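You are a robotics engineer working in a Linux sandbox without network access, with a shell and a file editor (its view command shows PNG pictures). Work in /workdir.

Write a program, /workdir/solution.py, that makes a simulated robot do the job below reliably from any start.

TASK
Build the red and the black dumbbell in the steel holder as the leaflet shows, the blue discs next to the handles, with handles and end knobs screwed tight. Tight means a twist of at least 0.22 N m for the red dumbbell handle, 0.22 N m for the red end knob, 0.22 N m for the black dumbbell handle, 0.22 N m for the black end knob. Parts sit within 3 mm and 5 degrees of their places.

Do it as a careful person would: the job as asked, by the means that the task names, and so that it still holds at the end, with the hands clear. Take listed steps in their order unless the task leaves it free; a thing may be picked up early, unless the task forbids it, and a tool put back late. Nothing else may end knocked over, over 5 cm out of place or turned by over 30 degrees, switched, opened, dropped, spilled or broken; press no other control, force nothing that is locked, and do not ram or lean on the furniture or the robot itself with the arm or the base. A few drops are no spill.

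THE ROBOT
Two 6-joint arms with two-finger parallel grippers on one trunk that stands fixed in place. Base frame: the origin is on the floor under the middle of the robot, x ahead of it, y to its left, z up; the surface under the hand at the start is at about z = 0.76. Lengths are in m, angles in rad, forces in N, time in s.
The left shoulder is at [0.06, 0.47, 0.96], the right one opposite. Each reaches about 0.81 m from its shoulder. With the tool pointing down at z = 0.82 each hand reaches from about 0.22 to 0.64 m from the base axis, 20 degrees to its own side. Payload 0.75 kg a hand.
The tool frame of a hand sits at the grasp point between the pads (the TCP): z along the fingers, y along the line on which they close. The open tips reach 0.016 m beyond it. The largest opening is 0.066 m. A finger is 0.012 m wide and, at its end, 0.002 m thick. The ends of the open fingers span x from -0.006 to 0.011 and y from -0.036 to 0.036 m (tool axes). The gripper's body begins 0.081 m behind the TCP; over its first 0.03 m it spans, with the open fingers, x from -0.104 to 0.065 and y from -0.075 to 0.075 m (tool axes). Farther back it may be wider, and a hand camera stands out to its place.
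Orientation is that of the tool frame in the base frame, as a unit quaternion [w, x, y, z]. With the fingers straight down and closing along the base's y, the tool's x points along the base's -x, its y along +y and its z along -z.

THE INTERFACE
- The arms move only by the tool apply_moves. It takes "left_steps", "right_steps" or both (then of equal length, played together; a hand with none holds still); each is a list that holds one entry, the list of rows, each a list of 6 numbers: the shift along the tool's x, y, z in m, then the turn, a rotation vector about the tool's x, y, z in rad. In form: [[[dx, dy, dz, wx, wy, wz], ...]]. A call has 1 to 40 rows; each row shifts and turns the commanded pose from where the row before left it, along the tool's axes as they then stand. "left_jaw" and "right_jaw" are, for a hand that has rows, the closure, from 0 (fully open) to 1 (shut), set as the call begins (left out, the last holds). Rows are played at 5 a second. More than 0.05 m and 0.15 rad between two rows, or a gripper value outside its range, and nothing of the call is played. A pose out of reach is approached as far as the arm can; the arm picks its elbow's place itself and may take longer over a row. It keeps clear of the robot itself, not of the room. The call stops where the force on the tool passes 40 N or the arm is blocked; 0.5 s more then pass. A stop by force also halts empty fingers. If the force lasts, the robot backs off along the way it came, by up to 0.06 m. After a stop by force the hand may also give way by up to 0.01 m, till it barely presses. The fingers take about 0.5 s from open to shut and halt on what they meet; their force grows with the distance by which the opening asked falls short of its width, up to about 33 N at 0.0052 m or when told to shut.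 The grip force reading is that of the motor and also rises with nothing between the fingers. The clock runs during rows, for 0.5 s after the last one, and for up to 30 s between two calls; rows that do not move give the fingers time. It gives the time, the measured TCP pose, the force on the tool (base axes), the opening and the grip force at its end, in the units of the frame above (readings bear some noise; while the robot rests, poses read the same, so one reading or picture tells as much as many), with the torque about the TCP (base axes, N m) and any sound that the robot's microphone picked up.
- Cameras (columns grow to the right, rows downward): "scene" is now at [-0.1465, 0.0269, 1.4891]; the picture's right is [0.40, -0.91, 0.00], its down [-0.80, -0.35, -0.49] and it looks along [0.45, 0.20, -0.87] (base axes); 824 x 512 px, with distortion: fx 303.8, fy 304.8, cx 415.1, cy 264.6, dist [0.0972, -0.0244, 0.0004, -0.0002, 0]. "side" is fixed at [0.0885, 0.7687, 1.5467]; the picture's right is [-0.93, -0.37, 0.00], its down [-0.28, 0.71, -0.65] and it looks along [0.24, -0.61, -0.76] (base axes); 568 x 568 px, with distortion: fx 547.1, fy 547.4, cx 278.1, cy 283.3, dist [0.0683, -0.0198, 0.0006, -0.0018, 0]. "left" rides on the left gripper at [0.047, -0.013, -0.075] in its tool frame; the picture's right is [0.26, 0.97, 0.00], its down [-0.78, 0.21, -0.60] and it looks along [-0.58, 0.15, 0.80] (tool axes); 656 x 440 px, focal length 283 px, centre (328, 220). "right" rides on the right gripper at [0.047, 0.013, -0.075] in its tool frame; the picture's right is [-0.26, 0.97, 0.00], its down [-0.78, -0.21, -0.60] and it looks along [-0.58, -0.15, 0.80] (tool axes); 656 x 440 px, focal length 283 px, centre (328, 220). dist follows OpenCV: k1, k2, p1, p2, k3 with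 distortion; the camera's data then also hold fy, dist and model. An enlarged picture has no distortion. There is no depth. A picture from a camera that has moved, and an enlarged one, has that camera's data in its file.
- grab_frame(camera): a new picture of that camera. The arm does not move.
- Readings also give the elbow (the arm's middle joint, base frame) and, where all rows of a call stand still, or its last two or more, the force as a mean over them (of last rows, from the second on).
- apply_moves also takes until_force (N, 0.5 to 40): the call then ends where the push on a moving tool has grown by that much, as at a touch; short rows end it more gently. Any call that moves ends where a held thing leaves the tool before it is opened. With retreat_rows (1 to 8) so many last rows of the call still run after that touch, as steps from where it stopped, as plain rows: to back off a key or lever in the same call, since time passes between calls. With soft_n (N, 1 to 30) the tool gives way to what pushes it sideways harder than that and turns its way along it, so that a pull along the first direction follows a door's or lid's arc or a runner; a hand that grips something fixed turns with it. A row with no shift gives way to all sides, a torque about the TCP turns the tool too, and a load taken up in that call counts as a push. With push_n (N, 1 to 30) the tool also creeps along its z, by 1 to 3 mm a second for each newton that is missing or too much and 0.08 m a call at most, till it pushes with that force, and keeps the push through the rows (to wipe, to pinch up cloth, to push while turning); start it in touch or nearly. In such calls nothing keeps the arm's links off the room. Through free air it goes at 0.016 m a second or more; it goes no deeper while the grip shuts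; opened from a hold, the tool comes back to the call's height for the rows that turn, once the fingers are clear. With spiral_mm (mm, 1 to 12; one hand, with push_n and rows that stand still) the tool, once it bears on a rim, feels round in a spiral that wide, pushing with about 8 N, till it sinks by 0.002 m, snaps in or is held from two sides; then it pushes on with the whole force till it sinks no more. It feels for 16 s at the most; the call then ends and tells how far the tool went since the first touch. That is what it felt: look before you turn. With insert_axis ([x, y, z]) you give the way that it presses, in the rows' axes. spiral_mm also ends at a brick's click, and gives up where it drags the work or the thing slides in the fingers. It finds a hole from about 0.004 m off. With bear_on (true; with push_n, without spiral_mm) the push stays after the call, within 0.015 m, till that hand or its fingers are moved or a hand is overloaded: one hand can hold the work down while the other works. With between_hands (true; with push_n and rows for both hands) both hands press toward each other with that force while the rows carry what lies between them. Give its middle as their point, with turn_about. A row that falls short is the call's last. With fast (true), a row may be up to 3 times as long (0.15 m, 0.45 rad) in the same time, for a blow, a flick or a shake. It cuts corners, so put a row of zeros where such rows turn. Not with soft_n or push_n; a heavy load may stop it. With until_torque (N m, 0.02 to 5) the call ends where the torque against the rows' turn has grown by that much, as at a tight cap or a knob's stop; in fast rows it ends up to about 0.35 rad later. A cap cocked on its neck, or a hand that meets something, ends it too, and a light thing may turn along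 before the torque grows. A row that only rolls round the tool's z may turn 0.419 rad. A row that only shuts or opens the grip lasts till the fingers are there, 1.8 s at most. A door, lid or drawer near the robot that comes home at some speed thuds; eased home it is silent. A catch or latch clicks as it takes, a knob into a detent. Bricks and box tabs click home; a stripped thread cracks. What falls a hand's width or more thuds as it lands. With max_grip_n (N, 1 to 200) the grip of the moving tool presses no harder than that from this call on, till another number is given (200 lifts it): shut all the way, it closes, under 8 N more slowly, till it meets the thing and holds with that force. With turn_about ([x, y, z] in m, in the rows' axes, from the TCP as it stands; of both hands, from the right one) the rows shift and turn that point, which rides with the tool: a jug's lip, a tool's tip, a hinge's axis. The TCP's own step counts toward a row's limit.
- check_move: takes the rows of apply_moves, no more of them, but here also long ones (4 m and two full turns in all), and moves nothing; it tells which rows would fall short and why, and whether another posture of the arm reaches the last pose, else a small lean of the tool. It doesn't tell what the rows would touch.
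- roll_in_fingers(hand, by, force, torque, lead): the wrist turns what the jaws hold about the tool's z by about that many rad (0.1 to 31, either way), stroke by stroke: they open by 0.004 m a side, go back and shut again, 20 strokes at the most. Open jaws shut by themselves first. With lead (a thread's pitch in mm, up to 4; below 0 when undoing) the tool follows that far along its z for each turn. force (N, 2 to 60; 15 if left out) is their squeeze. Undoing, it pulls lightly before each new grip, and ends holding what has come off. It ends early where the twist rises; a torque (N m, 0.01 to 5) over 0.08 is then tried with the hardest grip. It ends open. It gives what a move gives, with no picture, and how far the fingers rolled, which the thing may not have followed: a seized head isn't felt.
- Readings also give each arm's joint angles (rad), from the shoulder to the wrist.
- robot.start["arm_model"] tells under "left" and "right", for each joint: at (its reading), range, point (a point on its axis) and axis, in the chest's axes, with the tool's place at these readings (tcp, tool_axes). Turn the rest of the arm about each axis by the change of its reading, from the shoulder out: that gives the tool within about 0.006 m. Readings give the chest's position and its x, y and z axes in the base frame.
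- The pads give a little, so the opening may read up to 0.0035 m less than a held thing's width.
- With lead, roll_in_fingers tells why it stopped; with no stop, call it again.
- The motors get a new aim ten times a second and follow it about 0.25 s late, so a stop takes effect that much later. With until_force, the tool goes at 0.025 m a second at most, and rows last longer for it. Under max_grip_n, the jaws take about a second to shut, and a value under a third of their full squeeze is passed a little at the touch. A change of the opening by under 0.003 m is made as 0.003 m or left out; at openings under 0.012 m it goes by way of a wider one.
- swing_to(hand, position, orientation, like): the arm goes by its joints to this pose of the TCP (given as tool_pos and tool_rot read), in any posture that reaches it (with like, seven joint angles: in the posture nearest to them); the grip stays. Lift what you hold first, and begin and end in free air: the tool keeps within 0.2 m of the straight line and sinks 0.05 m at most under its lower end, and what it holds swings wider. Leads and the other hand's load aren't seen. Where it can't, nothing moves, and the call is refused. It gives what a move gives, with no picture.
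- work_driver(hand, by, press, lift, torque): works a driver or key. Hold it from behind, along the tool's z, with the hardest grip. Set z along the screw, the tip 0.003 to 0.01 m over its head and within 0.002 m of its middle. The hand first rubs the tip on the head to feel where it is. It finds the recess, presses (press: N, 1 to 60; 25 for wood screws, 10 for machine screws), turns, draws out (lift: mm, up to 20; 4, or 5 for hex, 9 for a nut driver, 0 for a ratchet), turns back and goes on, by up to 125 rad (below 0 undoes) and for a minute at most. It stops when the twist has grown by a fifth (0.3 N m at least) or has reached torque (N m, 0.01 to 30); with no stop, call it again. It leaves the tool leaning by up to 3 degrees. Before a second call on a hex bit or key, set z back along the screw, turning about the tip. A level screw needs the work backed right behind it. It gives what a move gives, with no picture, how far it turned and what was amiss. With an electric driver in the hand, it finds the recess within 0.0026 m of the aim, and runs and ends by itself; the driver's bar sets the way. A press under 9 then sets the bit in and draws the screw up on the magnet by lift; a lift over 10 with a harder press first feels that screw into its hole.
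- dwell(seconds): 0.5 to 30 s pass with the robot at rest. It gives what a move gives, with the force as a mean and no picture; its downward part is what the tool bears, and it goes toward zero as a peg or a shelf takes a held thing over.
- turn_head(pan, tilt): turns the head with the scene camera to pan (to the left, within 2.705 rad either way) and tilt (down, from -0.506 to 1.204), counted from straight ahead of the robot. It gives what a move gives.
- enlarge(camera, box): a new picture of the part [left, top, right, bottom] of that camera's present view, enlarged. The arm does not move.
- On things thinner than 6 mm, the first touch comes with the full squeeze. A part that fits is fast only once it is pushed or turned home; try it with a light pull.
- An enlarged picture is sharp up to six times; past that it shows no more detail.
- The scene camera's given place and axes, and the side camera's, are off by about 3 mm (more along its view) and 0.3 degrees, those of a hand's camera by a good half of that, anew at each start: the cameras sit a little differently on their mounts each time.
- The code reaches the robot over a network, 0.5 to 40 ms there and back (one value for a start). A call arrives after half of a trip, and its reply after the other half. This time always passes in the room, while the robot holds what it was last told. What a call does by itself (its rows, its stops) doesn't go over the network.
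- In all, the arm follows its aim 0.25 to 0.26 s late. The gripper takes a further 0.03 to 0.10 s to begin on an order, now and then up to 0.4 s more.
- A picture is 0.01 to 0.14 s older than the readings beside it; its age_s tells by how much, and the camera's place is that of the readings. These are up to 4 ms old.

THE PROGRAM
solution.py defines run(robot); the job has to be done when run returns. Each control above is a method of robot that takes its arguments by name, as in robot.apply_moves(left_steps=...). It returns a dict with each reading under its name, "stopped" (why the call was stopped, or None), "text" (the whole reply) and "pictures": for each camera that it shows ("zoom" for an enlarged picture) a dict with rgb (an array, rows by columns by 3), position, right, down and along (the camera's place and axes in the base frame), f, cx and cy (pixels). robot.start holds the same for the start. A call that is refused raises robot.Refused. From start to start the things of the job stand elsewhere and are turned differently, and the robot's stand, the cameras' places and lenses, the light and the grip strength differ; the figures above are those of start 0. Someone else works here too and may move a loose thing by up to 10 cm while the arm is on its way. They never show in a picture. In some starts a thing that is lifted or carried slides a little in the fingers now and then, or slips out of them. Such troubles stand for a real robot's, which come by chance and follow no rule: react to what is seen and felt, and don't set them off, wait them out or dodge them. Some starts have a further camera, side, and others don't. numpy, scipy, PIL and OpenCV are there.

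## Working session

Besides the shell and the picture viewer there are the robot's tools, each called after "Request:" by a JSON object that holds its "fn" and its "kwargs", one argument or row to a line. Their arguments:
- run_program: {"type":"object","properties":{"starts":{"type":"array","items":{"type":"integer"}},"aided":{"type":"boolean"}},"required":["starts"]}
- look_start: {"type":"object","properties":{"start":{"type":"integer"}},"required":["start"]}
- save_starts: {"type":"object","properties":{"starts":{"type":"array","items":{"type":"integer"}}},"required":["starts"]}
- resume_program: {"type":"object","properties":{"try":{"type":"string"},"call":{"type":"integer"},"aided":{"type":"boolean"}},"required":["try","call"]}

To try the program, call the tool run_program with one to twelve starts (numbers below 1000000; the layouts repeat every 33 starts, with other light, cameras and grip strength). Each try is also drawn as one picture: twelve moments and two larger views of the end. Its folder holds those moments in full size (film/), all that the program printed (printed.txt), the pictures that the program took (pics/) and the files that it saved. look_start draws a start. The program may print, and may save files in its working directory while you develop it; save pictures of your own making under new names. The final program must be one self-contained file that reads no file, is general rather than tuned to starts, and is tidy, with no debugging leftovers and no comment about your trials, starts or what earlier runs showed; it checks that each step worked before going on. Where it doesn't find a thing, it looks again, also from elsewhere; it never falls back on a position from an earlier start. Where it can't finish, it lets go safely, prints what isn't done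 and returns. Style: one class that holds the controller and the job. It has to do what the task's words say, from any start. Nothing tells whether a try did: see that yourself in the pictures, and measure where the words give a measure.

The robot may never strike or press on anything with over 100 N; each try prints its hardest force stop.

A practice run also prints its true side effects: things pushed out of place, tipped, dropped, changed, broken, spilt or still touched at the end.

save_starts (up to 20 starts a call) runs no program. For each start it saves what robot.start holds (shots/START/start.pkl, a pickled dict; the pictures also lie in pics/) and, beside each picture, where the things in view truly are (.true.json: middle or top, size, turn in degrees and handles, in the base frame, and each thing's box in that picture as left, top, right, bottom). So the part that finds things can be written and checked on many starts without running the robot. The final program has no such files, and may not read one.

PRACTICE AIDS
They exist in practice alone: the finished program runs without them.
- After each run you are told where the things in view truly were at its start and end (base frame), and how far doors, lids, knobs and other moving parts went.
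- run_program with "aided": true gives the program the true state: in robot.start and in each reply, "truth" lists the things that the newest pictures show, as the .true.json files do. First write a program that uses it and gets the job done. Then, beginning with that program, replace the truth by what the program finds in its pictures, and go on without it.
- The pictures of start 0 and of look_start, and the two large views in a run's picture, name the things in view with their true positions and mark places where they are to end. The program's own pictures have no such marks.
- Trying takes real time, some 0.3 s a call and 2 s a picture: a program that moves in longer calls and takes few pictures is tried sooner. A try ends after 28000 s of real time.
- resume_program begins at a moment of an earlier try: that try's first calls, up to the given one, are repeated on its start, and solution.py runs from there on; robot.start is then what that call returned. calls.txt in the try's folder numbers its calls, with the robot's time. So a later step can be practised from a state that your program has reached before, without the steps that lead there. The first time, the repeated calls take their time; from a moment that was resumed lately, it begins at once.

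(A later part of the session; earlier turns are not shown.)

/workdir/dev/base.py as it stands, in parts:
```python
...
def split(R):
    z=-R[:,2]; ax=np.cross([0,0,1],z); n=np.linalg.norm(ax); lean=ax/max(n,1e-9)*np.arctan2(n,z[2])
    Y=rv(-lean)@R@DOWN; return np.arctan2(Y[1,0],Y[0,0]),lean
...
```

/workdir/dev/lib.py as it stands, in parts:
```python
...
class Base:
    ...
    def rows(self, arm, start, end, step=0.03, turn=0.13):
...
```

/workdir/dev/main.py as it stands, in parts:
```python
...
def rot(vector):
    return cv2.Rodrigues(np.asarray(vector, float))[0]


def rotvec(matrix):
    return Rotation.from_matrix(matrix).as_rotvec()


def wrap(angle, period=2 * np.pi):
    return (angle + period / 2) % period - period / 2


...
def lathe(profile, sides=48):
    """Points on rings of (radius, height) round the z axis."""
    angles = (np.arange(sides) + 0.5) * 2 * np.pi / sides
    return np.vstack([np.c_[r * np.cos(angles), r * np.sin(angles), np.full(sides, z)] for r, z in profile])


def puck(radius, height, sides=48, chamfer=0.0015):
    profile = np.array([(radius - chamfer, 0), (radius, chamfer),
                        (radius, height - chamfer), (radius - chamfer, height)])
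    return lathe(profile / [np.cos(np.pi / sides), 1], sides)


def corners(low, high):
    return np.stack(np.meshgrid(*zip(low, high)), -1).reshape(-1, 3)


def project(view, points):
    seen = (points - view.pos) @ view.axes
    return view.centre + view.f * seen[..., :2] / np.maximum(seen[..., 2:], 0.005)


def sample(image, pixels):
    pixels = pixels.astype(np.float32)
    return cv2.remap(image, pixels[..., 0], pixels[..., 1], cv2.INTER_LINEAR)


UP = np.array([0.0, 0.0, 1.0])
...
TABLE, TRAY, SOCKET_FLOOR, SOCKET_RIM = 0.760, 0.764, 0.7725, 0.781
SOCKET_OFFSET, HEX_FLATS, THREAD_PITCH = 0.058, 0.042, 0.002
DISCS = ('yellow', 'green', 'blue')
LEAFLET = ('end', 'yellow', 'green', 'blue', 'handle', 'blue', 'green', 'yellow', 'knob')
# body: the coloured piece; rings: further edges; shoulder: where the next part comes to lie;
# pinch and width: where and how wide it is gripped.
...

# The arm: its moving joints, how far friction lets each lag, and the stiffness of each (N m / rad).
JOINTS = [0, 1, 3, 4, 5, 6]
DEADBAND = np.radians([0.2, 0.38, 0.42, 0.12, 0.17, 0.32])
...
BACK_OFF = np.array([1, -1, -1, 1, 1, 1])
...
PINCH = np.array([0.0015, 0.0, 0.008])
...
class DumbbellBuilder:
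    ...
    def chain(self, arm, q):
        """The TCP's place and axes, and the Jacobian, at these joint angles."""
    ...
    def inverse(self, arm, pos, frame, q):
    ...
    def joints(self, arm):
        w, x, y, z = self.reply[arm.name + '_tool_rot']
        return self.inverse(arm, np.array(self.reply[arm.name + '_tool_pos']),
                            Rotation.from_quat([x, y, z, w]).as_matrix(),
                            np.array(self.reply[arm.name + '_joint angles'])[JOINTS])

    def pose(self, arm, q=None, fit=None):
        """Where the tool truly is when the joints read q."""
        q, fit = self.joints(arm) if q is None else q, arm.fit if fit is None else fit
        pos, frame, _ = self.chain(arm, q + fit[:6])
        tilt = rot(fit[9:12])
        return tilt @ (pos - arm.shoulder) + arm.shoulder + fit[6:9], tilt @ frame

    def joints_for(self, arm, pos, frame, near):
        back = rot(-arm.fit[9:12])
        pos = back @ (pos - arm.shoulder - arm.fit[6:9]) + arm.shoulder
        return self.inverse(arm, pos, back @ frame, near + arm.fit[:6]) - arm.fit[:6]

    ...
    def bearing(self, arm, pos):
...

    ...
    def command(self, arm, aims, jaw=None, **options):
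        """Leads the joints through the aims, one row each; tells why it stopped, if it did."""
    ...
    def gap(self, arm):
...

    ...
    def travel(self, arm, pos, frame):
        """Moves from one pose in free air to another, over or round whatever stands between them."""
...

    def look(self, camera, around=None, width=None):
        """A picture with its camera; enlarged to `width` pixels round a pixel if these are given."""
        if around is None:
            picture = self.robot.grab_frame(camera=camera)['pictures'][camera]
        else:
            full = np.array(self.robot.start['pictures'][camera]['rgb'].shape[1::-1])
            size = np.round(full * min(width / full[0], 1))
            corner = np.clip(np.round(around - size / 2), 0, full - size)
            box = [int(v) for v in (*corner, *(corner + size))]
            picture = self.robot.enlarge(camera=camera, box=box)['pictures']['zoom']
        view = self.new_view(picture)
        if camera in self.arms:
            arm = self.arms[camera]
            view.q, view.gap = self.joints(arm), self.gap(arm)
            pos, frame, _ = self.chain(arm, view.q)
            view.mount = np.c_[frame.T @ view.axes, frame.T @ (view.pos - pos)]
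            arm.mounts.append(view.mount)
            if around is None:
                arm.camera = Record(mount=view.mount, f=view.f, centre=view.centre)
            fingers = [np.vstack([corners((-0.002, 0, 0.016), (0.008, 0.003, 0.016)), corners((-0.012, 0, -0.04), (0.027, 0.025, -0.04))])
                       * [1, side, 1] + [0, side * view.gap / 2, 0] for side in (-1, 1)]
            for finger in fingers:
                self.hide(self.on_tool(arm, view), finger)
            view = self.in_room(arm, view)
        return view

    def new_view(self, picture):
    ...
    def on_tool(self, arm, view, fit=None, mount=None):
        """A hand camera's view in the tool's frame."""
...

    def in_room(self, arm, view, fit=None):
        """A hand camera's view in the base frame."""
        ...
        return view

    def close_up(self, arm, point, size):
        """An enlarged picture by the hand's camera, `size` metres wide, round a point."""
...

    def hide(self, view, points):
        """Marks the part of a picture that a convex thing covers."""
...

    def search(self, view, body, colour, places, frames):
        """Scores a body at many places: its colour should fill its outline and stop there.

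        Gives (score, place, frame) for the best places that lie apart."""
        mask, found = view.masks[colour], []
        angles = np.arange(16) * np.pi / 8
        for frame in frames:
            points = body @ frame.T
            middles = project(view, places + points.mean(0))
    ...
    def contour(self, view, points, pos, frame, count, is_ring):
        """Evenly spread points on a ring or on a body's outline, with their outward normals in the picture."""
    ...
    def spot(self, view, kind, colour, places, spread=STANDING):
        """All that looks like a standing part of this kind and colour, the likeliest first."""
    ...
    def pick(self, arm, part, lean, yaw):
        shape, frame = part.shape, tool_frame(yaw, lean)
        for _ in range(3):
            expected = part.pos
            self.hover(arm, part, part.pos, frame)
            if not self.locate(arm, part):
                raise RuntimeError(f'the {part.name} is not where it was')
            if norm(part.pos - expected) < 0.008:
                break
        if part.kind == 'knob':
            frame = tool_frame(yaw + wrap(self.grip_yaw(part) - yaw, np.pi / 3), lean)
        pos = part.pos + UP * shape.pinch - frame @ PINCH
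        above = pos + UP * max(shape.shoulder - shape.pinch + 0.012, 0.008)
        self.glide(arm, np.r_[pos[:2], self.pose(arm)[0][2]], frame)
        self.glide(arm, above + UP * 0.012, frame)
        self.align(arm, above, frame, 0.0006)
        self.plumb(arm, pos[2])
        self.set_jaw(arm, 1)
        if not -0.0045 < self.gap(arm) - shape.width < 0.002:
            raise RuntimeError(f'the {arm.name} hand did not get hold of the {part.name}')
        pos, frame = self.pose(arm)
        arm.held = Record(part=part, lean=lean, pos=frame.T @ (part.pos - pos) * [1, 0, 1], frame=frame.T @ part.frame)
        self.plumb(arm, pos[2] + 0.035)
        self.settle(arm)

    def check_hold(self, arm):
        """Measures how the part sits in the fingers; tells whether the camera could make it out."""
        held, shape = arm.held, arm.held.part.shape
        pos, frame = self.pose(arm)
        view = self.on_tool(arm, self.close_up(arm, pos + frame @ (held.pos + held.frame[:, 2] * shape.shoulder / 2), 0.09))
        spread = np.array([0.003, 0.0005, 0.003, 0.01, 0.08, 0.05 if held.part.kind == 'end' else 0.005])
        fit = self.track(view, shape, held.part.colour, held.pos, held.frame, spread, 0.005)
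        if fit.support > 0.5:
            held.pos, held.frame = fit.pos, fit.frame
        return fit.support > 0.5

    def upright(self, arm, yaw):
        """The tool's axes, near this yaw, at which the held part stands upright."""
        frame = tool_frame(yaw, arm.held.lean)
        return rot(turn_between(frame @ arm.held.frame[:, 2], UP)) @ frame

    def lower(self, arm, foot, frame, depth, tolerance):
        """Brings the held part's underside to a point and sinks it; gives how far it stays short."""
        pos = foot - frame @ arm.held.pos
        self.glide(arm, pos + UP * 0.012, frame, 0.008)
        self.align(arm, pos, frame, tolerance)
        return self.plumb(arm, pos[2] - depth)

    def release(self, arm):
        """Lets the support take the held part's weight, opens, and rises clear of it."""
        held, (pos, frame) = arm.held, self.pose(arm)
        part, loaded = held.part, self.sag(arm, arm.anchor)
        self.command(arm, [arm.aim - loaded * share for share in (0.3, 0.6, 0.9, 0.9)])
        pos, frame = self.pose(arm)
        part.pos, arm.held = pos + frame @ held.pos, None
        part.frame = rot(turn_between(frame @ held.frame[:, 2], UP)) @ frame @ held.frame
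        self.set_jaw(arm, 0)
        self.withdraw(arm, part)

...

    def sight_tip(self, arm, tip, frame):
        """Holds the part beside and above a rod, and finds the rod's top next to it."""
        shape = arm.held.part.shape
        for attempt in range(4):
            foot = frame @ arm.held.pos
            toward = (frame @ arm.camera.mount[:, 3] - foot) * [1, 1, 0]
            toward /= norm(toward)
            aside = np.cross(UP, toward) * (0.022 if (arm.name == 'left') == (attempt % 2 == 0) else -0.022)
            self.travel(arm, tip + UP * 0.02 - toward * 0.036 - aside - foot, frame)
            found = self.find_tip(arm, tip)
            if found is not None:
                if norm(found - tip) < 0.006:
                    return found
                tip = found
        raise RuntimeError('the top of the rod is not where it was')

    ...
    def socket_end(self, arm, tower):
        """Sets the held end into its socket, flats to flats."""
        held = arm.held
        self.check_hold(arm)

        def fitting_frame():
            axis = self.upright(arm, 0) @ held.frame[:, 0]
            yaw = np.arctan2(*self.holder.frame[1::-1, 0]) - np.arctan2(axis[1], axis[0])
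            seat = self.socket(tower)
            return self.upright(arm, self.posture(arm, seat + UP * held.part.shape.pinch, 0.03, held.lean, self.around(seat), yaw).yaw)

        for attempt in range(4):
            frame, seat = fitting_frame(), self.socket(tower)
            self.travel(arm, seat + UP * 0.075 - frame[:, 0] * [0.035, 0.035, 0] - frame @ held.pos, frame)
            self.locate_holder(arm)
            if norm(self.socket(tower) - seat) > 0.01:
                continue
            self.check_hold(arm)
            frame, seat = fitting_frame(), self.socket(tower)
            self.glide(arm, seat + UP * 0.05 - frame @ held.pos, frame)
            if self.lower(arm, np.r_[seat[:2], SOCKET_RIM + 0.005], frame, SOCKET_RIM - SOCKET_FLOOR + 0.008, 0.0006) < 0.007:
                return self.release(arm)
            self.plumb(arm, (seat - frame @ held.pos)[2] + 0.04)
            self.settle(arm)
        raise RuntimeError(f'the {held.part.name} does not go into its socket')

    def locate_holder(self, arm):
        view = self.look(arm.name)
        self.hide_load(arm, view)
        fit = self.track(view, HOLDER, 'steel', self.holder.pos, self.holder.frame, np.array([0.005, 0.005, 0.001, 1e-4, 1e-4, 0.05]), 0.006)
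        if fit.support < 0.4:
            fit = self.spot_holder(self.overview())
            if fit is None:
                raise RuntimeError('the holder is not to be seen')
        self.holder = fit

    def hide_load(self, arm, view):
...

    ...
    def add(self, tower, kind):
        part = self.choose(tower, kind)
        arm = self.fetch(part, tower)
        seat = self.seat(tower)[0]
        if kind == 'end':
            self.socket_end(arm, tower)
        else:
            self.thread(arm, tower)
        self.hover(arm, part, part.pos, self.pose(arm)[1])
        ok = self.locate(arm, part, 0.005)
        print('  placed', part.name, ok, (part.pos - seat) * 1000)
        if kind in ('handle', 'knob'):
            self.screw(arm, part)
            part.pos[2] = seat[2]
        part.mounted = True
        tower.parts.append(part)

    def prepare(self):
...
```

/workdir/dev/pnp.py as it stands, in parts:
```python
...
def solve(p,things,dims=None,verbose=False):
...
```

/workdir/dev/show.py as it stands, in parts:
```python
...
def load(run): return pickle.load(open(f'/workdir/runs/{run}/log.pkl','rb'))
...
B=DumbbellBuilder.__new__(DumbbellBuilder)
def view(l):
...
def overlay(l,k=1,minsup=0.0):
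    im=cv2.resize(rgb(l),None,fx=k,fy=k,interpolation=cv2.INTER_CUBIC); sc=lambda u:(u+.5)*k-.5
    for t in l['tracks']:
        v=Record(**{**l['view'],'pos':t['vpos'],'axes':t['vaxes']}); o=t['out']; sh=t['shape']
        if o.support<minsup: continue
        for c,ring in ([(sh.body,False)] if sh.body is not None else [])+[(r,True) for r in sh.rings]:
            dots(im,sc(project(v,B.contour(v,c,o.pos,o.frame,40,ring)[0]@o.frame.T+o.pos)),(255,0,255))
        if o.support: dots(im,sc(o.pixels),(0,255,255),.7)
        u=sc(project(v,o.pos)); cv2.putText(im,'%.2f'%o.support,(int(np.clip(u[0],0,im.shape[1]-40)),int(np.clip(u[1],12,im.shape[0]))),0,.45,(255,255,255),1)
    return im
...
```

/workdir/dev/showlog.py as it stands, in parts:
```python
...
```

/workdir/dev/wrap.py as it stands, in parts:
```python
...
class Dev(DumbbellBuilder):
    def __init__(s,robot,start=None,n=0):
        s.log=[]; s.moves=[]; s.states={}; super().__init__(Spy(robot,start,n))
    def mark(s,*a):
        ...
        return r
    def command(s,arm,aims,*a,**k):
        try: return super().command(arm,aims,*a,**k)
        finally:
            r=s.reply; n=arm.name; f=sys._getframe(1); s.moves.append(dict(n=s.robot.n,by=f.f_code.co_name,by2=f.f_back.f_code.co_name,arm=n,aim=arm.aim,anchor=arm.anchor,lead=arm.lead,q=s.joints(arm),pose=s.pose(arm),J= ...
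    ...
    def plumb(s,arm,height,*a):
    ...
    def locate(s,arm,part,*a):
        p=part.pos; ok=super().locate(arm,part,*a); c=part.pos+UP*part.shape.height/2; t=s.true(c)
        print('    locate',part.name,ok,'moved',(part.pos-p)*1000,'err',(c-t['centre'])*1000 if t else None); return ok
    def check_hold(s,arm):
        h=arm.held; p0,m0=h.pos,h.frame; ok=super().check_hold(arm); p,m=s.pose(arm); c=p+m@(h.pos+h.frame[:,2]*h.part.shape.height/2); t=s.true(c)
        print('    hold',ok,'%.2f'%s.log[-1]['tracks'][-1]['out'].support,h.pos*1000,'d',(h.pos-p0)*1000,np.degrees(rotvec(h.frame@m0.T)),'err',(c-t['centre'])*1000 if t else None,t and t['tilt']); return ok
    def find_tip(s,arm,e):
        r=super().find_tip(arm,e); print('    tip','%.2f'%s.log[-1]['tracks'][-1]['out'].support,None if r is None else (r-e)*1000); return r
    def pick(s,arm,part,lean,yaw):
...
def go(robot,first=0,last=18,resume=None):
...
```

```bash
cd /workdir && cat > dev/edit.py <<'EOF'
class Ed:
    def __init__(s,p='/workdir/dev/main.py'): s.p=p; s.s=open(p).read()
    def rep(s,a,b):
        assert s.s.count(a)==1,(s.s.count(a),a); s.s=s.s.replace(a,b)
    def cut(s,start,end,new):
        assert s.s.count(start)==1,(s.s.count(start),start)
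        i=s.s.index(start); j=s.s.index(end,i) if end else len(s.s); s.s=s.s[:i]+new+s.s[j:]
    def method(s,name,new):
        import re
        i=s.s.index('    def %s('%name); m=re.search(r'\n\n(    def |    # ---|\ndef )',s.s[i:]); j=i+m.start()+2 if m else len(s.s)
        s.s=s.s[:i]+(new.strip('\n')+'\n\n' if new else '')+s.s[j:]
    def save(s): open(s.p,'w').write(s.s.rstrip('\n')+'\n')
EOF
python3 - <<'EOF'
import sys; sys.path.insert(0,'/workdir/dev')
from edit import Ed
e=Ed()
e.rep("""                rows.append(np.r_[frame.T @ (end - pos), rotvec(frame.T @ axes)].round(8).tolist())
                pos, frame = end, axes
            arm.aim = aim
""","""                row = np.r_[frame.T @ (end - pos), rotvec(frame.T @ axes)].round(4)
                pos, frame = pos + frame @ row[:3], frame @ rot(row[3:])
                rows.append(row.tolist())
            arm.aim = aim
        arm.aim = self.inverse(arm, pos, frame, arm.aim)
""")
e.rep('''"""Leads the joints through the aims, one row each; tells why it stopped, if it did."""''','''"""Leads the joints through the aims; tells why it stopped, if it did. Rows hold four decimals."""''')
e.rep("STIFFNESS = np.array([80.0, 80.0, 80.0, 40.0, 20.0, 15.0])","STIFFNESS = np.array([170.0, 170.0, 170.0, 60.0, 40.0, 20.0])")
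e.rep("BACK_OFF = np.array([1, -1, -1, 1, 1, 1])","BACK_OFF = np.array([1, -1, -1, 1, 1, 1])\nSIDEWAYS = np.array([True, False, False, True, False, True])\nRUN_UP = (1, 1, 1, 0.85, 0.7, 0.6, 0.5, 0.4, 0.3, 0.2, 0.1, 0, 0)")
e.method('align','''
    def align(self, arm, pos, frame, tolerance):
        """Comes to rest on a pose from above.

        The joints stick, so those that move the hand sideways and those that move it up and out
        each repeat the same run-up until they have stopped in the right place."""
        point = arm.held.pos if arm.held else PINCH
        goal = self.joints_for(arm, pos, frame, self.joints(arm))
        rising = np.linalg.solve(self.chain(arm, goal)[2], [0, 0, 0.012, 0, 0, 0])
        side = np.where(abs(rising) > DEADBAND / 2, np.sign(rising), BACK_OFF)
        back, sag = side * np.clip(abs(rising), 3 * DEADBAND, 0.1), self.sag(arm, goal)
        arm.lead, astray, q = np.where(SIDEWAYS, 0, -side * DEADBAND), np.ones(6, bool), goal
        for attempt in range(14):
            end = np.where(astray, goal - side * DEADBAND, q + arm.lead) + sag
            self.command(arm, [end + astray * back * share for share in RUN_UP])
            q = self.joints(arm)
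            here, axes = self.pose(arm, q)
            miss = (here + axes @ point - pos - frame @ point) @ rot(UP * self.bearing(arm, pos))
            out, across, up = abs(miss) > np.array([tolerance, tolerance, 0.0015]) * (1 + attempt / 10)
            tried, astray = astray, np.where(SIDEWAYS, across, out or up)
            arm.aim = arm.aim + tried * (q - goal) * np.where(astray, 0.9 if attempt == 0 else 0.5, 1)
            if not astray.any():
                break
        arm.anchor = q
''')
e.rep("lathe([(0.0048, 0)], 32), lathe([(0.006, -0.0015)], 32)","lathe([(0.0052, 0)], 32), lathe([(0.006, -0.0008)], 32)")
e.save()
EOF
cat > dev/rings.py <<'EOF'
import sys; sys.path.insert(0,'/workdir/dev')
from show import *
def ringmap(l,t,rs,zs,arc=None):
    """edge score of rings (r,z) for the tracked pose"""
    v=view(l); v.pos,v.axes=t['vpos'],t['vaxes']; o=t['out']
    sm=cv2.GaussianBlur(v.image,(0,0),1.0); gx,gy=cv2.Sobel(sm,cv2.CV_32F,1,0)/8,cv2.Sobel(sm,cv2.CV_32F,0,1)/8
    T=np.dstack([(gx*gx-gy*gy).sum(2),2*(gx*gy).sum(2)])/((gx*gx+gy*gy).sum(2)+4)[...,None]
    S=np.zeros((len(zs),len(rs)))
    for i,z in enumerate(zs):
        for j,r in enumerate(rs):
            P,N=B.contour(v,lathe([(r,z)]),o.pos,o.frame,96,True); u=project(v,P@o.frame.T+o.pos)
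            S[i,j]=(sample(T,u[None])[0]*np.c_[N[:,0]**2-N[:,1]**2,2*N[:,0]*N[:,1]]).sum(1).mean()
    return S
def peaks(S,rs,zs,n=6):
    M=cv2.dilate(S,np.ones((7,7))); I=np.argwhere(S==M); I=sorted(I,key=lambda i:-S[tuple(i)])[:n]
    return [(round(rs[j]*1000,1),round(zs[i]*1000,1),round(S[i,j],2)) for i,j in I]
if __name__=='__main__':
    L=load(sys.argv[1])['log']; a=[float(x)/1000 for x in sys.argv[2].split(',')]
    rs,zs=np.arange(a[0],a[1],.0001),np.arange(a[2],a[3],.0002)
    for i in sys.argv[3:]:
        l=L[int(i)]; t=max(l['tracks'],key=lambda t:t['out'].support); print(i,[tuple(map(float,p)) for p in peaks(ringmap(l,t,rs,zs),rs,zs)])
EOF
python3 dev/rings.py 019_start0 21,25,-1,17 35 37 42;python3 dev/rings.py 019_start0 5.5,9,-1,17 35 37 42
```

```text
35 [(24.3, 13.0, 0.82), (22.3, 15.0, 0.74), (24.1, 2.0, 0.45), (23.9, 0.4, 0.41), (23.5, 10.0, 0.26), (21.4, 12.2, 0.19)]
37 [(24.3, 13.0, 0.87), (22.3, 15.0, 0.83), (24.4, 3.0, 0.5), (24.2, 1.8, 0.48), (22.5, 6.6, 0.32), (22.7, 7.6, 0.31)]
42 [(24.2, 12.8, 0.88), (22.3, 14.8, 0.8), (24.4, 3.2, 0.42), (24.1, 1.6, 0.41), (23.8, 0.2, 0.39), (24.7, 5.0, 0.34)]
35 [(6.6, 13.8, 0.91), (7.8, 15.0, 0.76), (6.2, 12.0, 0.6), (5.8, 3.2, 0.34), (6.7, 1.4, 0.31), (7.1, 0.4, 0.28)]
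37 [(6.6, 13.6, 0.91), (7.6, 15.4, 0.73), (5.7, 3.2, 0.39), (6.3, 2.2, 0.38), (8.7, 10.6, 0.23), (7.9, 8.8, 0.09)]
42 [(6.6, 13.6, 0.93), (7.8, 14.8, 0.75), (6.3, 2.2, 0.37), (5.9, 3.0, 0.36), (7.2, 0.0, 0.3), (7.7, -1.0, 0.25)]
```

```bash
cd /workdir && sed -i 's/def ringmap(l,t,rs,zs,arc=None):/def ringmap(l,t,rs,zs,sides=48):/; s/lathe(\[(r,z)\])/lathe([(r\/np.cos(np.pi\/sides),z)],sides)/; s/peaks(ringmap(l,t,rs,zs),rs,zs)/peaks(ringmap(l,t,rs,zs,int(a[4]*1000+.5) if a[4:] else 48),rs,zs)/' dev/rings.py && python3 dev/rings.py 019_start0 18,22.5,-2,24,6 24 27 28 30 32; python3 dev/rings.py 019_start0 4.5,6.6,-3,1.5 36;  python3 dev/show.py 019_start0 2 800 24 32 25 33
```

```text
24 [(21.0, 19.2, 0.7), (19.3, 21.6, 0.54), (21.3, 3.0, 0.48), (21.3, 4.2, 0.47), (19.6, 23.8, 0.43), (20.9, 15.4, 0.37)]
27 [(21.0, 19.2, 0.78), (19.3, 21.6, 0.52), (21.9, 8.0, 0.47), (20.4, 16.0, 0.44), (21.4, 16.4, 0.41), (20.8, -0.6, 0.4)]
28 [(21.0, 19.4, 0.76), (19.3, 21.6, 0.5), (20.7, 0.4, 0.45), (21.9, 8.2, 0.43), (21.4, 16.4, 0.41), (22.2, 14.2, 0.39)]
30 [(21.0, 19.0, 0.68), (19.3, 21.6, 0.51), (20.8, 17.6, 0.49), (21.3, 4.6, 0.42), (21.2, 2.6, 0.4), (20.9, 15.4, 0.4)]
32 [(21.0, 19.0, 0.7), (19.3, 21.4, 0.54), (21.3, 3.8, 0.48), (20.9, 15.8, 0.4), (19.6, 23.6, 0.39), (21.7, 17.6, 0.36)]
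36 [(4.9, 1.2, 0.86), (5.9, -1.6, 0.61), (4.7, -1.6, 0.33), (6.3, 0.8, 0.14)]
```

View /workdir/dev/m1.png

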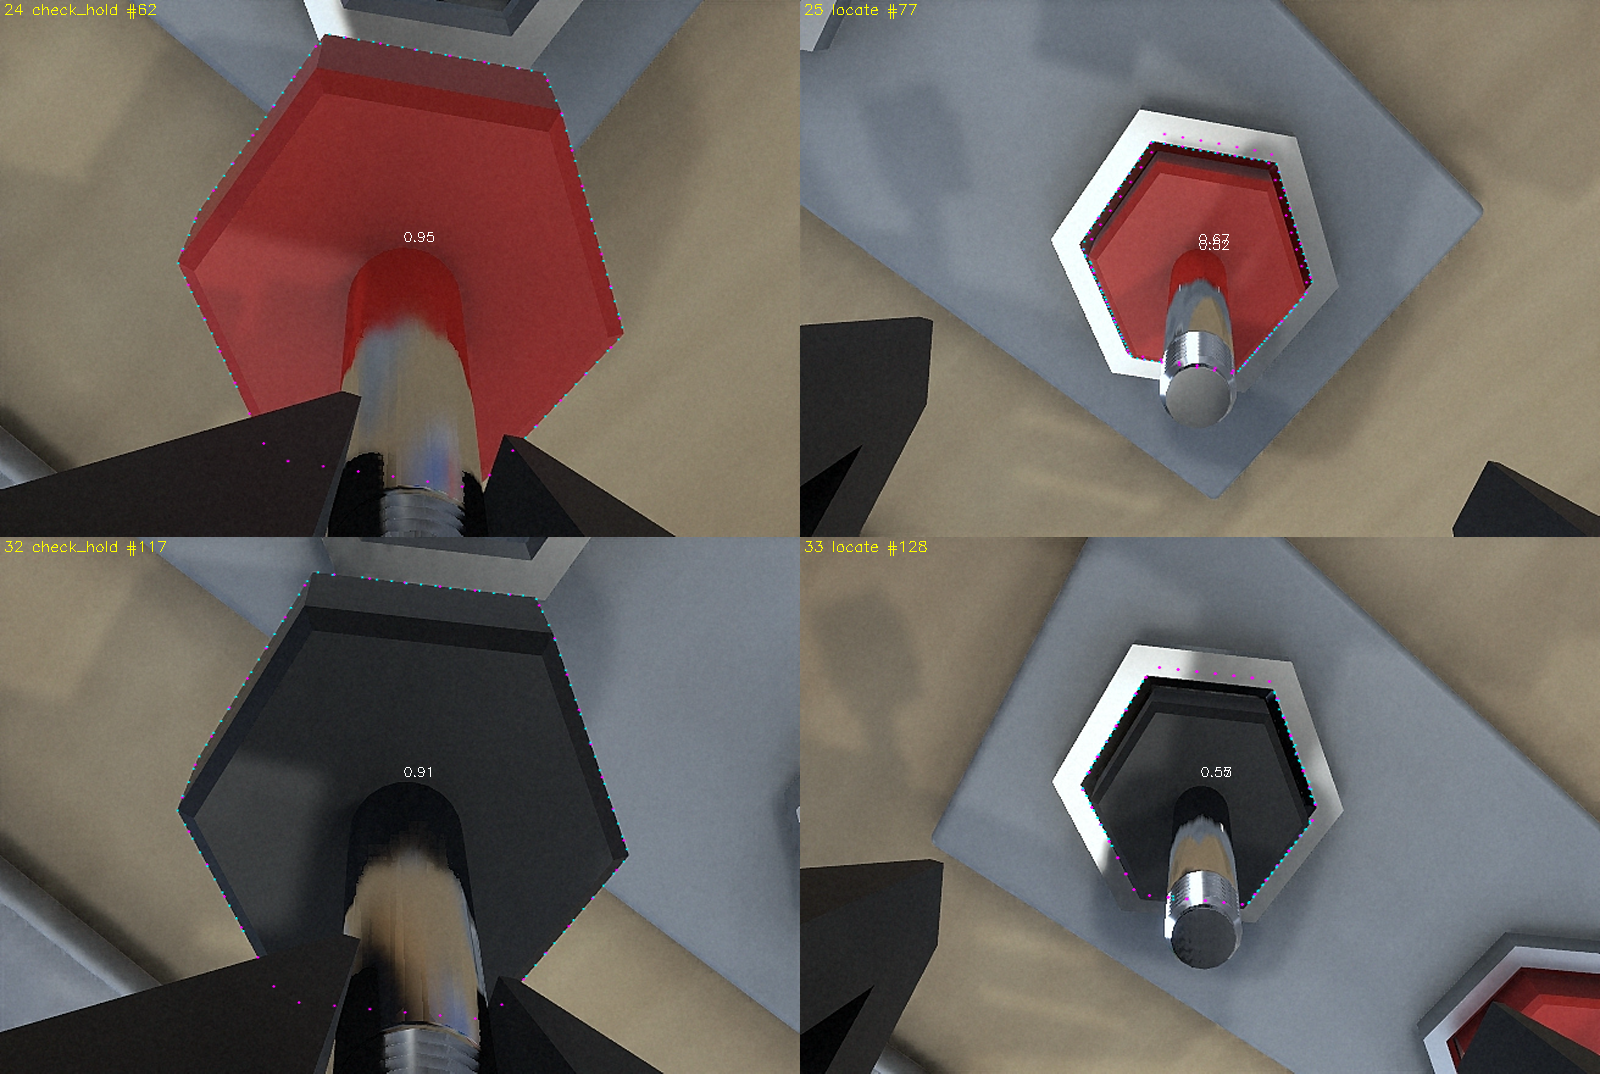

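```bash
cd /workdir && python3 - <<'EOF'
import sys; sys.path.insert(0,'/workdir/dev')
from edit import Ed
e=Ed()
e.cut("def puck(","def corners(",'''def puck(radius, height, sides=48):
    """The outline and the inner edges of a chamfered disc or hexagon."""
    profile = [(radius - 0.002, 0), (radius, 0.002), (radius, height - 0.002), (radius - 0.002, height)]
    edges = profile[2:] + ([(0.0077, height), (0.0065, height - 0.0012)] if sides > 6 else [])
    return dict(body=lathe(profile, sides), rings=[], details=[lathe([edge], sides) for edge in edges],
                radius=radius, shoulder=height)


''')
e.cut("# body: the coloured piece;","# The arm: its moving",'''# body: the coloured piece; rings: further edges; details: edges that only a close-up shows;
# shoulder: where the next part comes to lie; pinch and width: where and how wide it is gripped.
KINDS = dict(
    yellow=Record(**puck(0.024, 0.015), height=0.015, pinch=0.010, width=0.048, mass=0.2),
    green=Record(**puck(0.027, 0.0175), height=0.0175, pinch=0.010, width=0.054, mass=0.3),
    blue=Record(**puck(0.029, 0.020), height=0.020, pinch=0.010, width=0.058, mass=0.4),
    knob=Record(**puck(0.02425, 0.022, 6), height=0.022, pinch=0.011, width=HEX_FLATS, mass=0.22),
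    end=Record(**puck(0.02425, 0.022, 6), height=0.089, pinch=0.076, width=0.012, mass=0.3),
    handle=Record(body=lathe([(0.014, 0.013), (0.0152, 0.03), (0.016, 0.062), (0.0152, 0.094), (0.014, 0.11)], 24),
                  rings=[lathe([(0.02, 0.007)]), lathe([(0.0195, 0.122)])], details=[], radius=0.020,
                  shoulder=0.123, height=0.191, pinch=0.136, width=0.012, mass=0.45))
HOLDER = Record(body=corners((-0.105, -0.05, 0.001), (0.105, 0.05, 0.0095)), details=[], pinch=0.0,
                rings=[lathe([(0.0338, SOCKET_RIM - TABLE)], 6) + [side * SOCKET_OFFSET, 0, 0] for side in (-1, 1)])
ROD_TIP = Record(body=None, rings=[], details=[lathe([(0.005, 0)], 32), lathe([(0.006, -0.002)], 32)], pinch=0.0)

''')
e.rep('''def project(view, points):''','''def lattice(*ranges):
    """All combinations of steps, for ranges given as (half width, step)."""
    axes = [np.arange(-round(half / step), round(half / step) + 1) * step for half, step in ranges]
    return np.stack(np.meshgrid(*axes), -1).reshape(-1, len(axes))


def project(view, points):''')
e.method('look','''
    def look(self, camera, around=None, width=None):
        """A picture with its camera; enlarged to `width` pixels round a pixel if these are given."""
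        if around is None:
            picture = self.robot.grab_frame(camera=camera)['pictures'][camera]
        else:
            full = np.array(self.robot.start['pictures'][camera]['rgb'].shape[1::-1])
            size = np.round(full * min(width / full[0], 1))
            corner = np.clip(np.round(around - size / 2), 0, full - size)
            box = [int(v) for v in (*corner, *(corner + size))]
            picture = self.robot.enlarge(camera=camera, box=box)['pictures']['zoom']
        view = self.new_view(picture)
        if camera in self.arms:
            arm = self.arms[camera]
            view.q, view.gap = self.joints(arm), self.gap(arm)
            pos, frame, _ = self.chain(arm, view.q)
            view.mount = np.c_[frame.T @ view.axes, frame.T @ (view.pos - pos)]
            arm.mounts.append(view.mount)
            if around is None:
                arm.camera = Record(mount=view.mount, f=view.f, centre=view.centre, size=view.clear.shape)
            self.hide_fingers(self.on_tool(arm, view), view.gap)
            view = self.in_room(arm, view)
        return view
''')
e.rep('''    def search(self, view''','''    def hide_fingers(self, view, gap):
        finger = np.vstack([corners((-0.002, 0, 0.016), (0.008, 0.003, 0.016)), corners((-0.012, 0, -0.04), (0.027, 0.025, -0.04))])
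        for side in (-1, 1):
            self.hide(view, (finger + [0, gap / 2, 0]) * [1, side, 1])

    def hide_column(self, view, pos, frame, radius, low, high):
        self.hide(view, lathe([(radius, low), (radius, high)], 16) @ frame.T + pos)

    def search(self, view''')
e.method('track','''
    def curves(self, shape, colour, fine):
        """The edges of a shape to look for: points, how many samples, whether a ring, and the colour inside.

        Without a colour every edge counts; with one, the rings join in once the fit is fine."""
        rings = shape.rings + shape.details if colour is None else shape.rings if fine else []
        return [(shape.body, 96, False, colour)] * (shape.body is not None) + [(ring, 36, True, None) for ring in rings]

    def track(self, view, shape, colour, pos, frame, spread, reach):
        """Fits a shape to the edges within `reach` of it. `spread` tells how far it may shift and turn.

        The support of the result is the share of its visible edges that are found in the picture."""
        pivot, change = UP * shape.pinch, np.zeros(6)
        scale = view.f / max(((pos + frame @ pivot) - view.pos) @ view.axes[:, 2], 0.03)

        def moved(change):
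            turned = rot(change[3:] * spread[3:]) @ frame
            return pos + frame @ pivot + change[:3] * spread[:3] - turned @ pivot, turned

        def misses(change):
            place, turned = moved(change)
            return ((project(view, points @ turned.T + place) - pixels) * normals).sum(1)

        for distance in (reach, reach * 0.6, reach * 0.3, 0.001, 0.0005) if colour else (reach, reach * 0.6):
            (place, turned), matches, in_sight = moved(change), [], 0
            for curve, count, is_ring, inside in self.curves(shape, colour, distance <= 0.001):
                points, normals = self.contour(view, curve, place, turned, count, is_ring)
                pixels, good, visible = self.edges(view, project(view, points @ turned.T + place), normals,
                                                   max(distance * scale, 1.5), inside)
                matches.append((points[good], pixels[good], normals[good]))
                in_sight += visible.sum()
            points, pixels, normals = (np.vstack(column) for column in zip(*matches))
            if len(points) < 16:
                return Record(pos=pos, frame=frame, support=0.0)
            softness = max(0.6, distance * scale / 6)
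            change = least_squares(lambda c: np.r_[np.arcsinh(misses(c) / softness), c], change, loss='soft_l1', max_nfev=15).x
        close = abs(misses(change)) < max(1.0, (0.0003 if colour else 0.00015) * scale)
        place, turned = moved(change)
        return Record(pos=place, frame=turned, support=close.sum() / max(in_sight, 40),
                      points=points[close], pixels=pixels[close], normals=normals[close])

    def sweep(self, view, shape, pos, frame, shifts, turns, blur, spread):
        """Tries all these shifts and turns of a shape against the edges of a close-up, and refines the best.

        The score of the result tells how well the picture's edges run along the shape's, from 0 to 1."""
        sigma = max(blur * view.f / ((pos - view.pos) @ view.axes[:, 2]), 0.8)
        smooth = cv2.GaussianBlur(view.image, (0, 0), sigma)
        right, down = (cv2.Sobel(smooth, cv2.CV_32F, *order) * sigma / 8 for order in ((1, 0), (0, 1)))
        weight = view.clear / ((right ** 2 + down ** 2).sum(2) + 3)
        grain = np.dstack([(right ** 2 - down ** 2).sum(2) * weight, 2 * (right * down).sum(2) * weight, view.clear])

        def scores(pos, frame, shifts):
            found = [self.contour(view, curve, pos, frame, count, is_ring) for curve, count, is_ring, _ in self.curves(shape, None, True)]
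            points, (x, y) = np.vstack([points for points, _ in found]), np.vstack([normals for _, normals in found]).T
            values = sample(grain, project(view, points @ frame.T + pos + shifts[:, None]))
            return (values[..., 0] @ (x * x - y * y) + values[..., 1] @ (2 * x * y)) / np.maximum(values[..., 2].sum(1), 0.5 * len(x))

        best = (-np.inf, pos, frame)
        for turn in turns:
            turned = rot(turn) @ frame
            place = pos + (frame - turned)[:, 2] * shape.pinch
            score = scores(place, turned, shifts)
            best = max(best, (score.max(), place + shifts[score.argmax()], turned), key=lambda tried: tried[0])
        fit = self.track(view, shape, None, best[1], best[2], spread, 2 * blur)
        fit.score = scores(fit.pos, fit.frame, np.zeros((1, 3)))[0]
        return fit
''')
e.method('locate','''
    def locate(self, arm, part, sunk=False):
        """Corrects a resting part's place by the hand's camera; tells whether it is there."""
        shape = Record(**{**vars(part.shape), 'body': None}) if sunk else part.shape
        view = self.close_up(arm, part.pos + UP * shape.shoulder * 0.6, 0.14 + shape.shoulder)
        fits = [part] if sunk else self.spot(view, part.kind, part.colour, part.pos + lattice((0.024, 0.003), (0.024, 0.003), (0, 1)))
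        if not fits:
            return False
        pos, frame = fits[0].pos, fits[0].frame
        if part.kind == 'end' or part.mounted and part.kind in DISCS:
            self.hide_column(view, pos, frame, 0.008, shape.shoulder, 0.07)
        sight = (pos - view.pos) / (pos - view.pos)[2]
        shifts = lattice((0.003, 0.0005), (0.003, 0.0005), (0.009, 0.0015)) @ [[1, 0, 0], [0, 1, 0], sight]
        turns = lattice((0, 1), (0, 1), (0.06 if part.kind in ('end', 'knob') else 0, 0.03))
        fit = self.sweep(view, shape, pos, frame, shifts, turns, 0.0003, np.array([0.002, 0.002, 0.002, 1e-4, 1e-4, 0.05]))
        if fit.score > 0.3:
            part.pos, part.frame = fit.pos, fit.frame
        return fit.score > 0.3
''')
e.method('check_hold','''
    def check_hold(self, arm):
        """Measures how the part sits in the fingers; tells whether the camera could make it out."""
        held, shape = arm.held, arm.held.part.shape
        pos, frame = self.pose(arm)
        middle = held.pos + held.frame[:, 2] * shape.shoulder / 2
        view = self.on_tool(arm, self.close_up(arm, pos + frame @ middle, 0.1))
        if held.part.kind == 'end':
            self.hide_column(view, held.pos, held.frame, 0.009, shape.shoulder, shape.height)
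        sight = (middle - view.pos) * [1, 0, 1] / (middle - view.pos)[2]
        spin = 0.06 if held.part.kind == 'end' else 0.001
        for scope in (1, 3):
            shifts = lattice((0.002 * scope, 0.0005), (0.0005, 0.0005), (0.004 * scope, 0.001)) @ [[1, 0, 0], [0, 1, 0], sight]
            step = 0.04 if shape.pinch < 0.02 else 0.02
            fit = self.sweep(view, shape, held.pos, held.frame, shifts, lattice((0, 1), (2 * step * scope, step), (spin, 0.03)),
                             0.0003, np.array([0.002, 0.0005, 0.002, 0.01, 0.05, spin]))
            if fit.score > 0.45:
                held.pos, held.frame = fit.pos, fit.frame
                return True
        return False
''')
e.method('find_tip','''
    def lookout(self, arm, frame, drop, room):
        """The place beside the held part, `drop` under it, round which the camera has `room` in clear view."""
        held, shape = arm.held, arm.held.part.shape
        view = self.on_tool(arm, arm.camera)
        view.clear = np.ones(view.size, np.float32)
        self.hide_fingers(view, self.gap(arm))
        self.hide_column(view, held.pos, held.frame, shape.radius, 0, shape.shoulder)
        view.clear[[0, -1]] = view.clear[:, [0, -1]] = 0
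        offsets = lattice((0.09, 0.003), (0.09, 0.003), (0, 1)) - UP * drop
        points = held.pos + offsets @ frame
        free = sample(cv2.distanceTransform(view.clear.astype(np.uint8), cv2.DIST_L2, 5), project(view, points)[None])[0]
        depth = (points - view.pos) @ view.axes[:, 2]
        free *= depth ** 2 / norm(points - view.pos, axis=1) / view.f
        return offsets[(np.minimum(free, room) - 0.1 * norm(offsets, axis=1)).argmax()]

    def find_tip(self, arm, expected):
        """The middle of a rod's top, from a close-up."""
        view = self.close_up(arm, expected, 0.04)
        fit = self.sweep(view, ROD_TIP, expected, np.eye(3), lattice((0.012, 0.0003), (0.012, 0.0003), (0, 1)), np.zeros((1, 3)),
                         0.0002, np.array([1e-3, 1e-3, 1e-4, 1e-4, 1e-4, 1e-4]))
        return fit.pos if fit.score > 0.4 else None
''')
e.method('sight_tip','''
    def sight_tip(self, arm, tip, frame):
        """Holds the part beside and above a rod, and finds the rod's top next to it."""
        for attempt in range(4):
            self.travel(arm, tip - self.lookout(arm, frame, 0.02 + 0.007 * attempt, 0.016) - frame @ arm.held.pos, frame)
            found = self.find_tip(arm, tip)
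            if found is not None:
                if norm(found - tip) < 0.006:
                    return found
                tip = found
        raise RuntimeError('the top of the rod is not where it was')
''')
e.rep("self.travel(arm, seat + UP * 0.075 - frame[:, 0] * [0.035, 0.035, 0] - frame @ held.pos, frame)","self.travel(arm, seat - self.lookout(arm, frame, 0.075, 0.04) - frame @ held.pos, frame)")
e.rep("""        self.hide_load(arm, view)
""","""        held, (pos, frame) = arm.held, self.pose(arm)
        self.hide_column(view, pos + frame @ held.pos, frame @ held.frame, 0.026, 0, held.part.shape.shoulder)
""")
e.method('hide_load','')
e.rep("""        ok = self.locate(arm, part, 0.005)
""","""        part.mounted = True
        ok = self.locate(arm, part, kind == 'end')
""")
e.rep("""        part.mounted = True
        tower.parts.append""","        tower.parts.append")
e.rep("return self.plumb(arm, pos[2] - depth)","return self.plumb(arm, pos[2] - depth, 0.0015)")
e.rep("""        self.plumb(arm, pos[2])
""","""        self.plumb(arm, pos[2], 0.002)
""")
e.save()
e=Ed('/workdir/dev/wrap.py')
e.rep("    def command(s,","""    def sweep(s,*a):
        r=super().sweep(*a); s.score=r.score; return r
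    def command(s,""")
e.rep("print('    locate',part.name,ok,","print('    locate',part.name,ok,'%.2f'%s.score,")
e.rep("print('    hold',ok,'%.2f'%s.log[-1]['tracks'][-1]['out'].support,","print('    hold',ok,'%.2f'%s.score,")
e.rep("print('    tip','%.2f'%s.log[-1]['tracks'][-1]['out'].support,","print('    tip','%.2f'%s.score,")
e.rep("s.states={};","s.states={}; s.score=0;")
e.save()
e=Ed('/workdir/dev/show.py')
e.rep("        for c,ring in ([(sh.body,False)] if sh.body is not None else [])+[(r,True) for r in sh.rings]:","        for c,_,ring,_ in B.curves(sh,t['colour'],True):")
e.rep("    for t in l['tracks']:","    for t in (l['tracks'][-1:] if l['tag'] in('locate','check_hold') else l['tracks']):")
e.rep("'%.2f'%o.support","'%.2f %.2f'%(o.support,getattr(o,'score',0))")
e.save()
EOF
cat > solution.py <<'EOF'
import sys; sys.path.insert(0,'/workdir/dev')
from wrap import *
def run(robot): go(robot,last=9)
EOF
```

```text
(no output)
```

Request:
{"fn": "run_program", "kwargs": {
  "starts": [0],
  "aided": true
}}

```text
start 0: the program ran to its end; ended at 694 s after 313 calls; force stops 0; side effects: none; picture: runs/023_start0/film.png
truly, at the start (base frame, m): steel dumbbell holder middle [0.366, 0.149, 0.77], turned 8.0 degrees; red dumbbell end middle [0.441, 0.45, 0.809], turned -87.0 degrees; small weight disc middle [0.277, 0.53, 0.771], turned -87.0 degrees; middle weight disc middle [0.365, -0.115, 0.773], turned -90.0 degrees; large weight disc middle [0.365, 0.358, 0.774], turned -87.0 degrees; large weight disc middle [0.285, -0.027, 0.774], turned -90.0 degrees; middle weight disc middle [0.285, -0.203, 0.773], turned -90.0 degrees; small weight disc middle [0.281, 0.442, 0.771], turned -87.0 degrees; black dumbbell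 end middle [0.445, -0.115, 0.809], turned -90.0 degrees; small weight disc middle [0.365, -0.203, 0.771], turned -90.0 degrees; middle weight disc middle [0.361, 0.446, 0.773], turned -87.0 degrees; large weight disc middle [0.285, 0.354, 0.774], turned -87.0 degrees; large weight disc middle [0.285, -0.115, 0.774], turned -90.0 degrees; middle weight disc middle [0.357, 0.534, 0.773], turned -87.0 degrees; small weight disc middle [0.365, -0.027, 0.771], turned -90.0 degrees; red dumbbell handle middle [0.437, 0.538, 0.86], turned -87.0 degrees
truly, at the end (base frame, m): steel dumbbell holder middle [0.366, 0.149, 0.77], turned 8.0 degrees; red dumbbell end middle [0.424, 0.157, 0.817], turned -52.0 degrees; small weight disc middle [0.424, 0.157, 0.801], turned -145.0 degrees; middle weight disc middle [0.365, -0.115, 0.773], turned -90.0 degrees; large weight disc middle [0.423, 0.157, 0.837], turned -108.0 degrees; large weight disc middle [0.285, -0.027, 0.774], turned -90.0 degrees; middle weight disc middle [0.308, 0.141, 0.818], turned -64.0 degrees; small weight disc middle [0.281, 0.442, 0.771], turned -87.0 degrees; black dumbbell end middle [0.308, 0.141, 0.817], turned -112.0 degrees; small weight disc middle [0.365, -0.203, 0.771], turned -90.0 degrees; middle weight disc middle [0.424, 0.157, 0.818], turned -110.0 degrees; large weight disc middle [0.285, 0.354, 0.774], turned -87.0 degrees; large weight disc middle [0.308, 0.14, 0.837], turned -74.0 degrees; middle weight disc middle [0.357, 0.534, 0.773], turned -87.0 degrees; small weight disc middle [0.308, 0.141, 0.801], turned -100.0 degrees; red dumbbell handle middle [0.437, 0.538, 0.86], turned -87.0 degrees
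6  0.07 -0.  ] err [ 1.87 -0.47 -0.84] 1
    tip 0.77 [ 0.83 -0.93 -0.04]
    hold True 0.91 [ 1.77  0.09 18.33] d [0.02 0.03 0.02] [-0.04  0.03  0.  ] err [ 1.04 -0.4  -0.28] 2
     align 3 [ 0.13 -0.13  1.63] [ 0.   -0.29  0.02]
     plumb -16 lag -1.4 [ 0.06 -0.46]
     plumb -42 lag 0.1 [-0.23  0.83]
     plumb 36 lag -8.3 [-1.88  2.34]
    locate green disc of the black dumbbell True 0.91 moved [-0.07 -0.24  0.01] err [ 1.37 -0.29  0.34]
  placed green disc of the black dumbbell True [-0.82  0.93 -0.91]
#254 t=565 6 red blue
   pick left blue disc of the red dumbbell lean 0 roll 0
    locate blue disc of the red dumbbell True 0.94 moved [ 0.18 -0.3   0.16] err [ 1.61 -0.04  0.16]
     align 5 [ 0.71  0.25 -0.92] [-0.01  0.26  0.14]
     plumb -21 lag 0.1 [-1.23  0.55]
     plumb 35 lag -1.0 [ 0.06 -0.07]
    gap 0.0578
    hold True 0.92 [ 0.41  0.1  18.22] d [-0.17  0.1   0.19] [-0.14 -0.19 -0.  ] err [ 1.92 -0.62 -0.01] 0
    tip 0.59 [ 0.1  -0.38 -0.05]
    hold True 0.94 [ 0.41  0.09 18.22] d [-0.   -0.01 -0.  ] [ 0.   -0.04 -0.  ] err [ 1.    0.19 -0.29] 1
     align 5 [ 0.12  0.42 -1.83] [ 0.06  0.33 -0.12]
     plumb -12 lag 1.0 [ 0.19 -0.24]
     plumb -26 lag 0.8 [ 0.27 -0.1 ]
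     plumb 40 lag -9.5 [-2.26  2.11]
    locate blue disc of the red dumbbell True 0.93 moved [-0.09  0.19  0.3 ] err [ 2.13 -0.31 -0.47]
  placed blue disc of the red dumbbell True [ 0.06  0.77 -0.47]
#283 t=628 7 black blue
   pick left blue disc of the black dumbbell lean 14 roll 0
    locate blue disc of the black dumbbell True 0.94 moved [ 0.16  0.26 -0.15] err [ 1.58 -0.37 -0.15]
     align 7 [-0.59 -0.3  -1.56] [-0.05  0.14  0.06]
     plumb -20 lag 3.1 [0.26 0.07]
     plumb 35 lag -4.1 [-0.5   1.05]
    gap 0.0571
    hold True 0.90 [ 4.03  0.08 19.99] d [-0.58  0.08 -0.35] [-0.08  0.22 -0.  ] err [ 1.14 -0.74  0.25] 1
    tip 0.70 [-0.23 -0.38 -0.05]
    hold True 0.95 [ 4.03  0.06 20.03] d [-0.   -0.02  0.05] [ 0.01 -0.02 -0.  ] err [ 1.67 -0.91  0.29] 2
     align 2 [-0.02  0.02  0.79] [-0.31 -0.13  0.27]
     plumb -15 lag 0.8 [ 0.54 -0.07]
     plumb -26 lag 0.8 [ 0.17 -0.35]
     plumb 38 lag -6.2 [-0.39  2.07]
    locate blue disc of the black dumbbell True 0.93 moved [-0.13 -0.03  0.25] err [ 1.85 -0.11  0.02]
  placed blue disc of the black dumbbell True [-0.35  0.12  0.02]
#311 t=689 8 red handle
   pick left red handle lean 0 roll 0
    locate red handle False 0.93 moved [0. 0. 0.] err [ 0.7  -0.02 -0.49]
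ERROR 313 the red handle is not where it was
```

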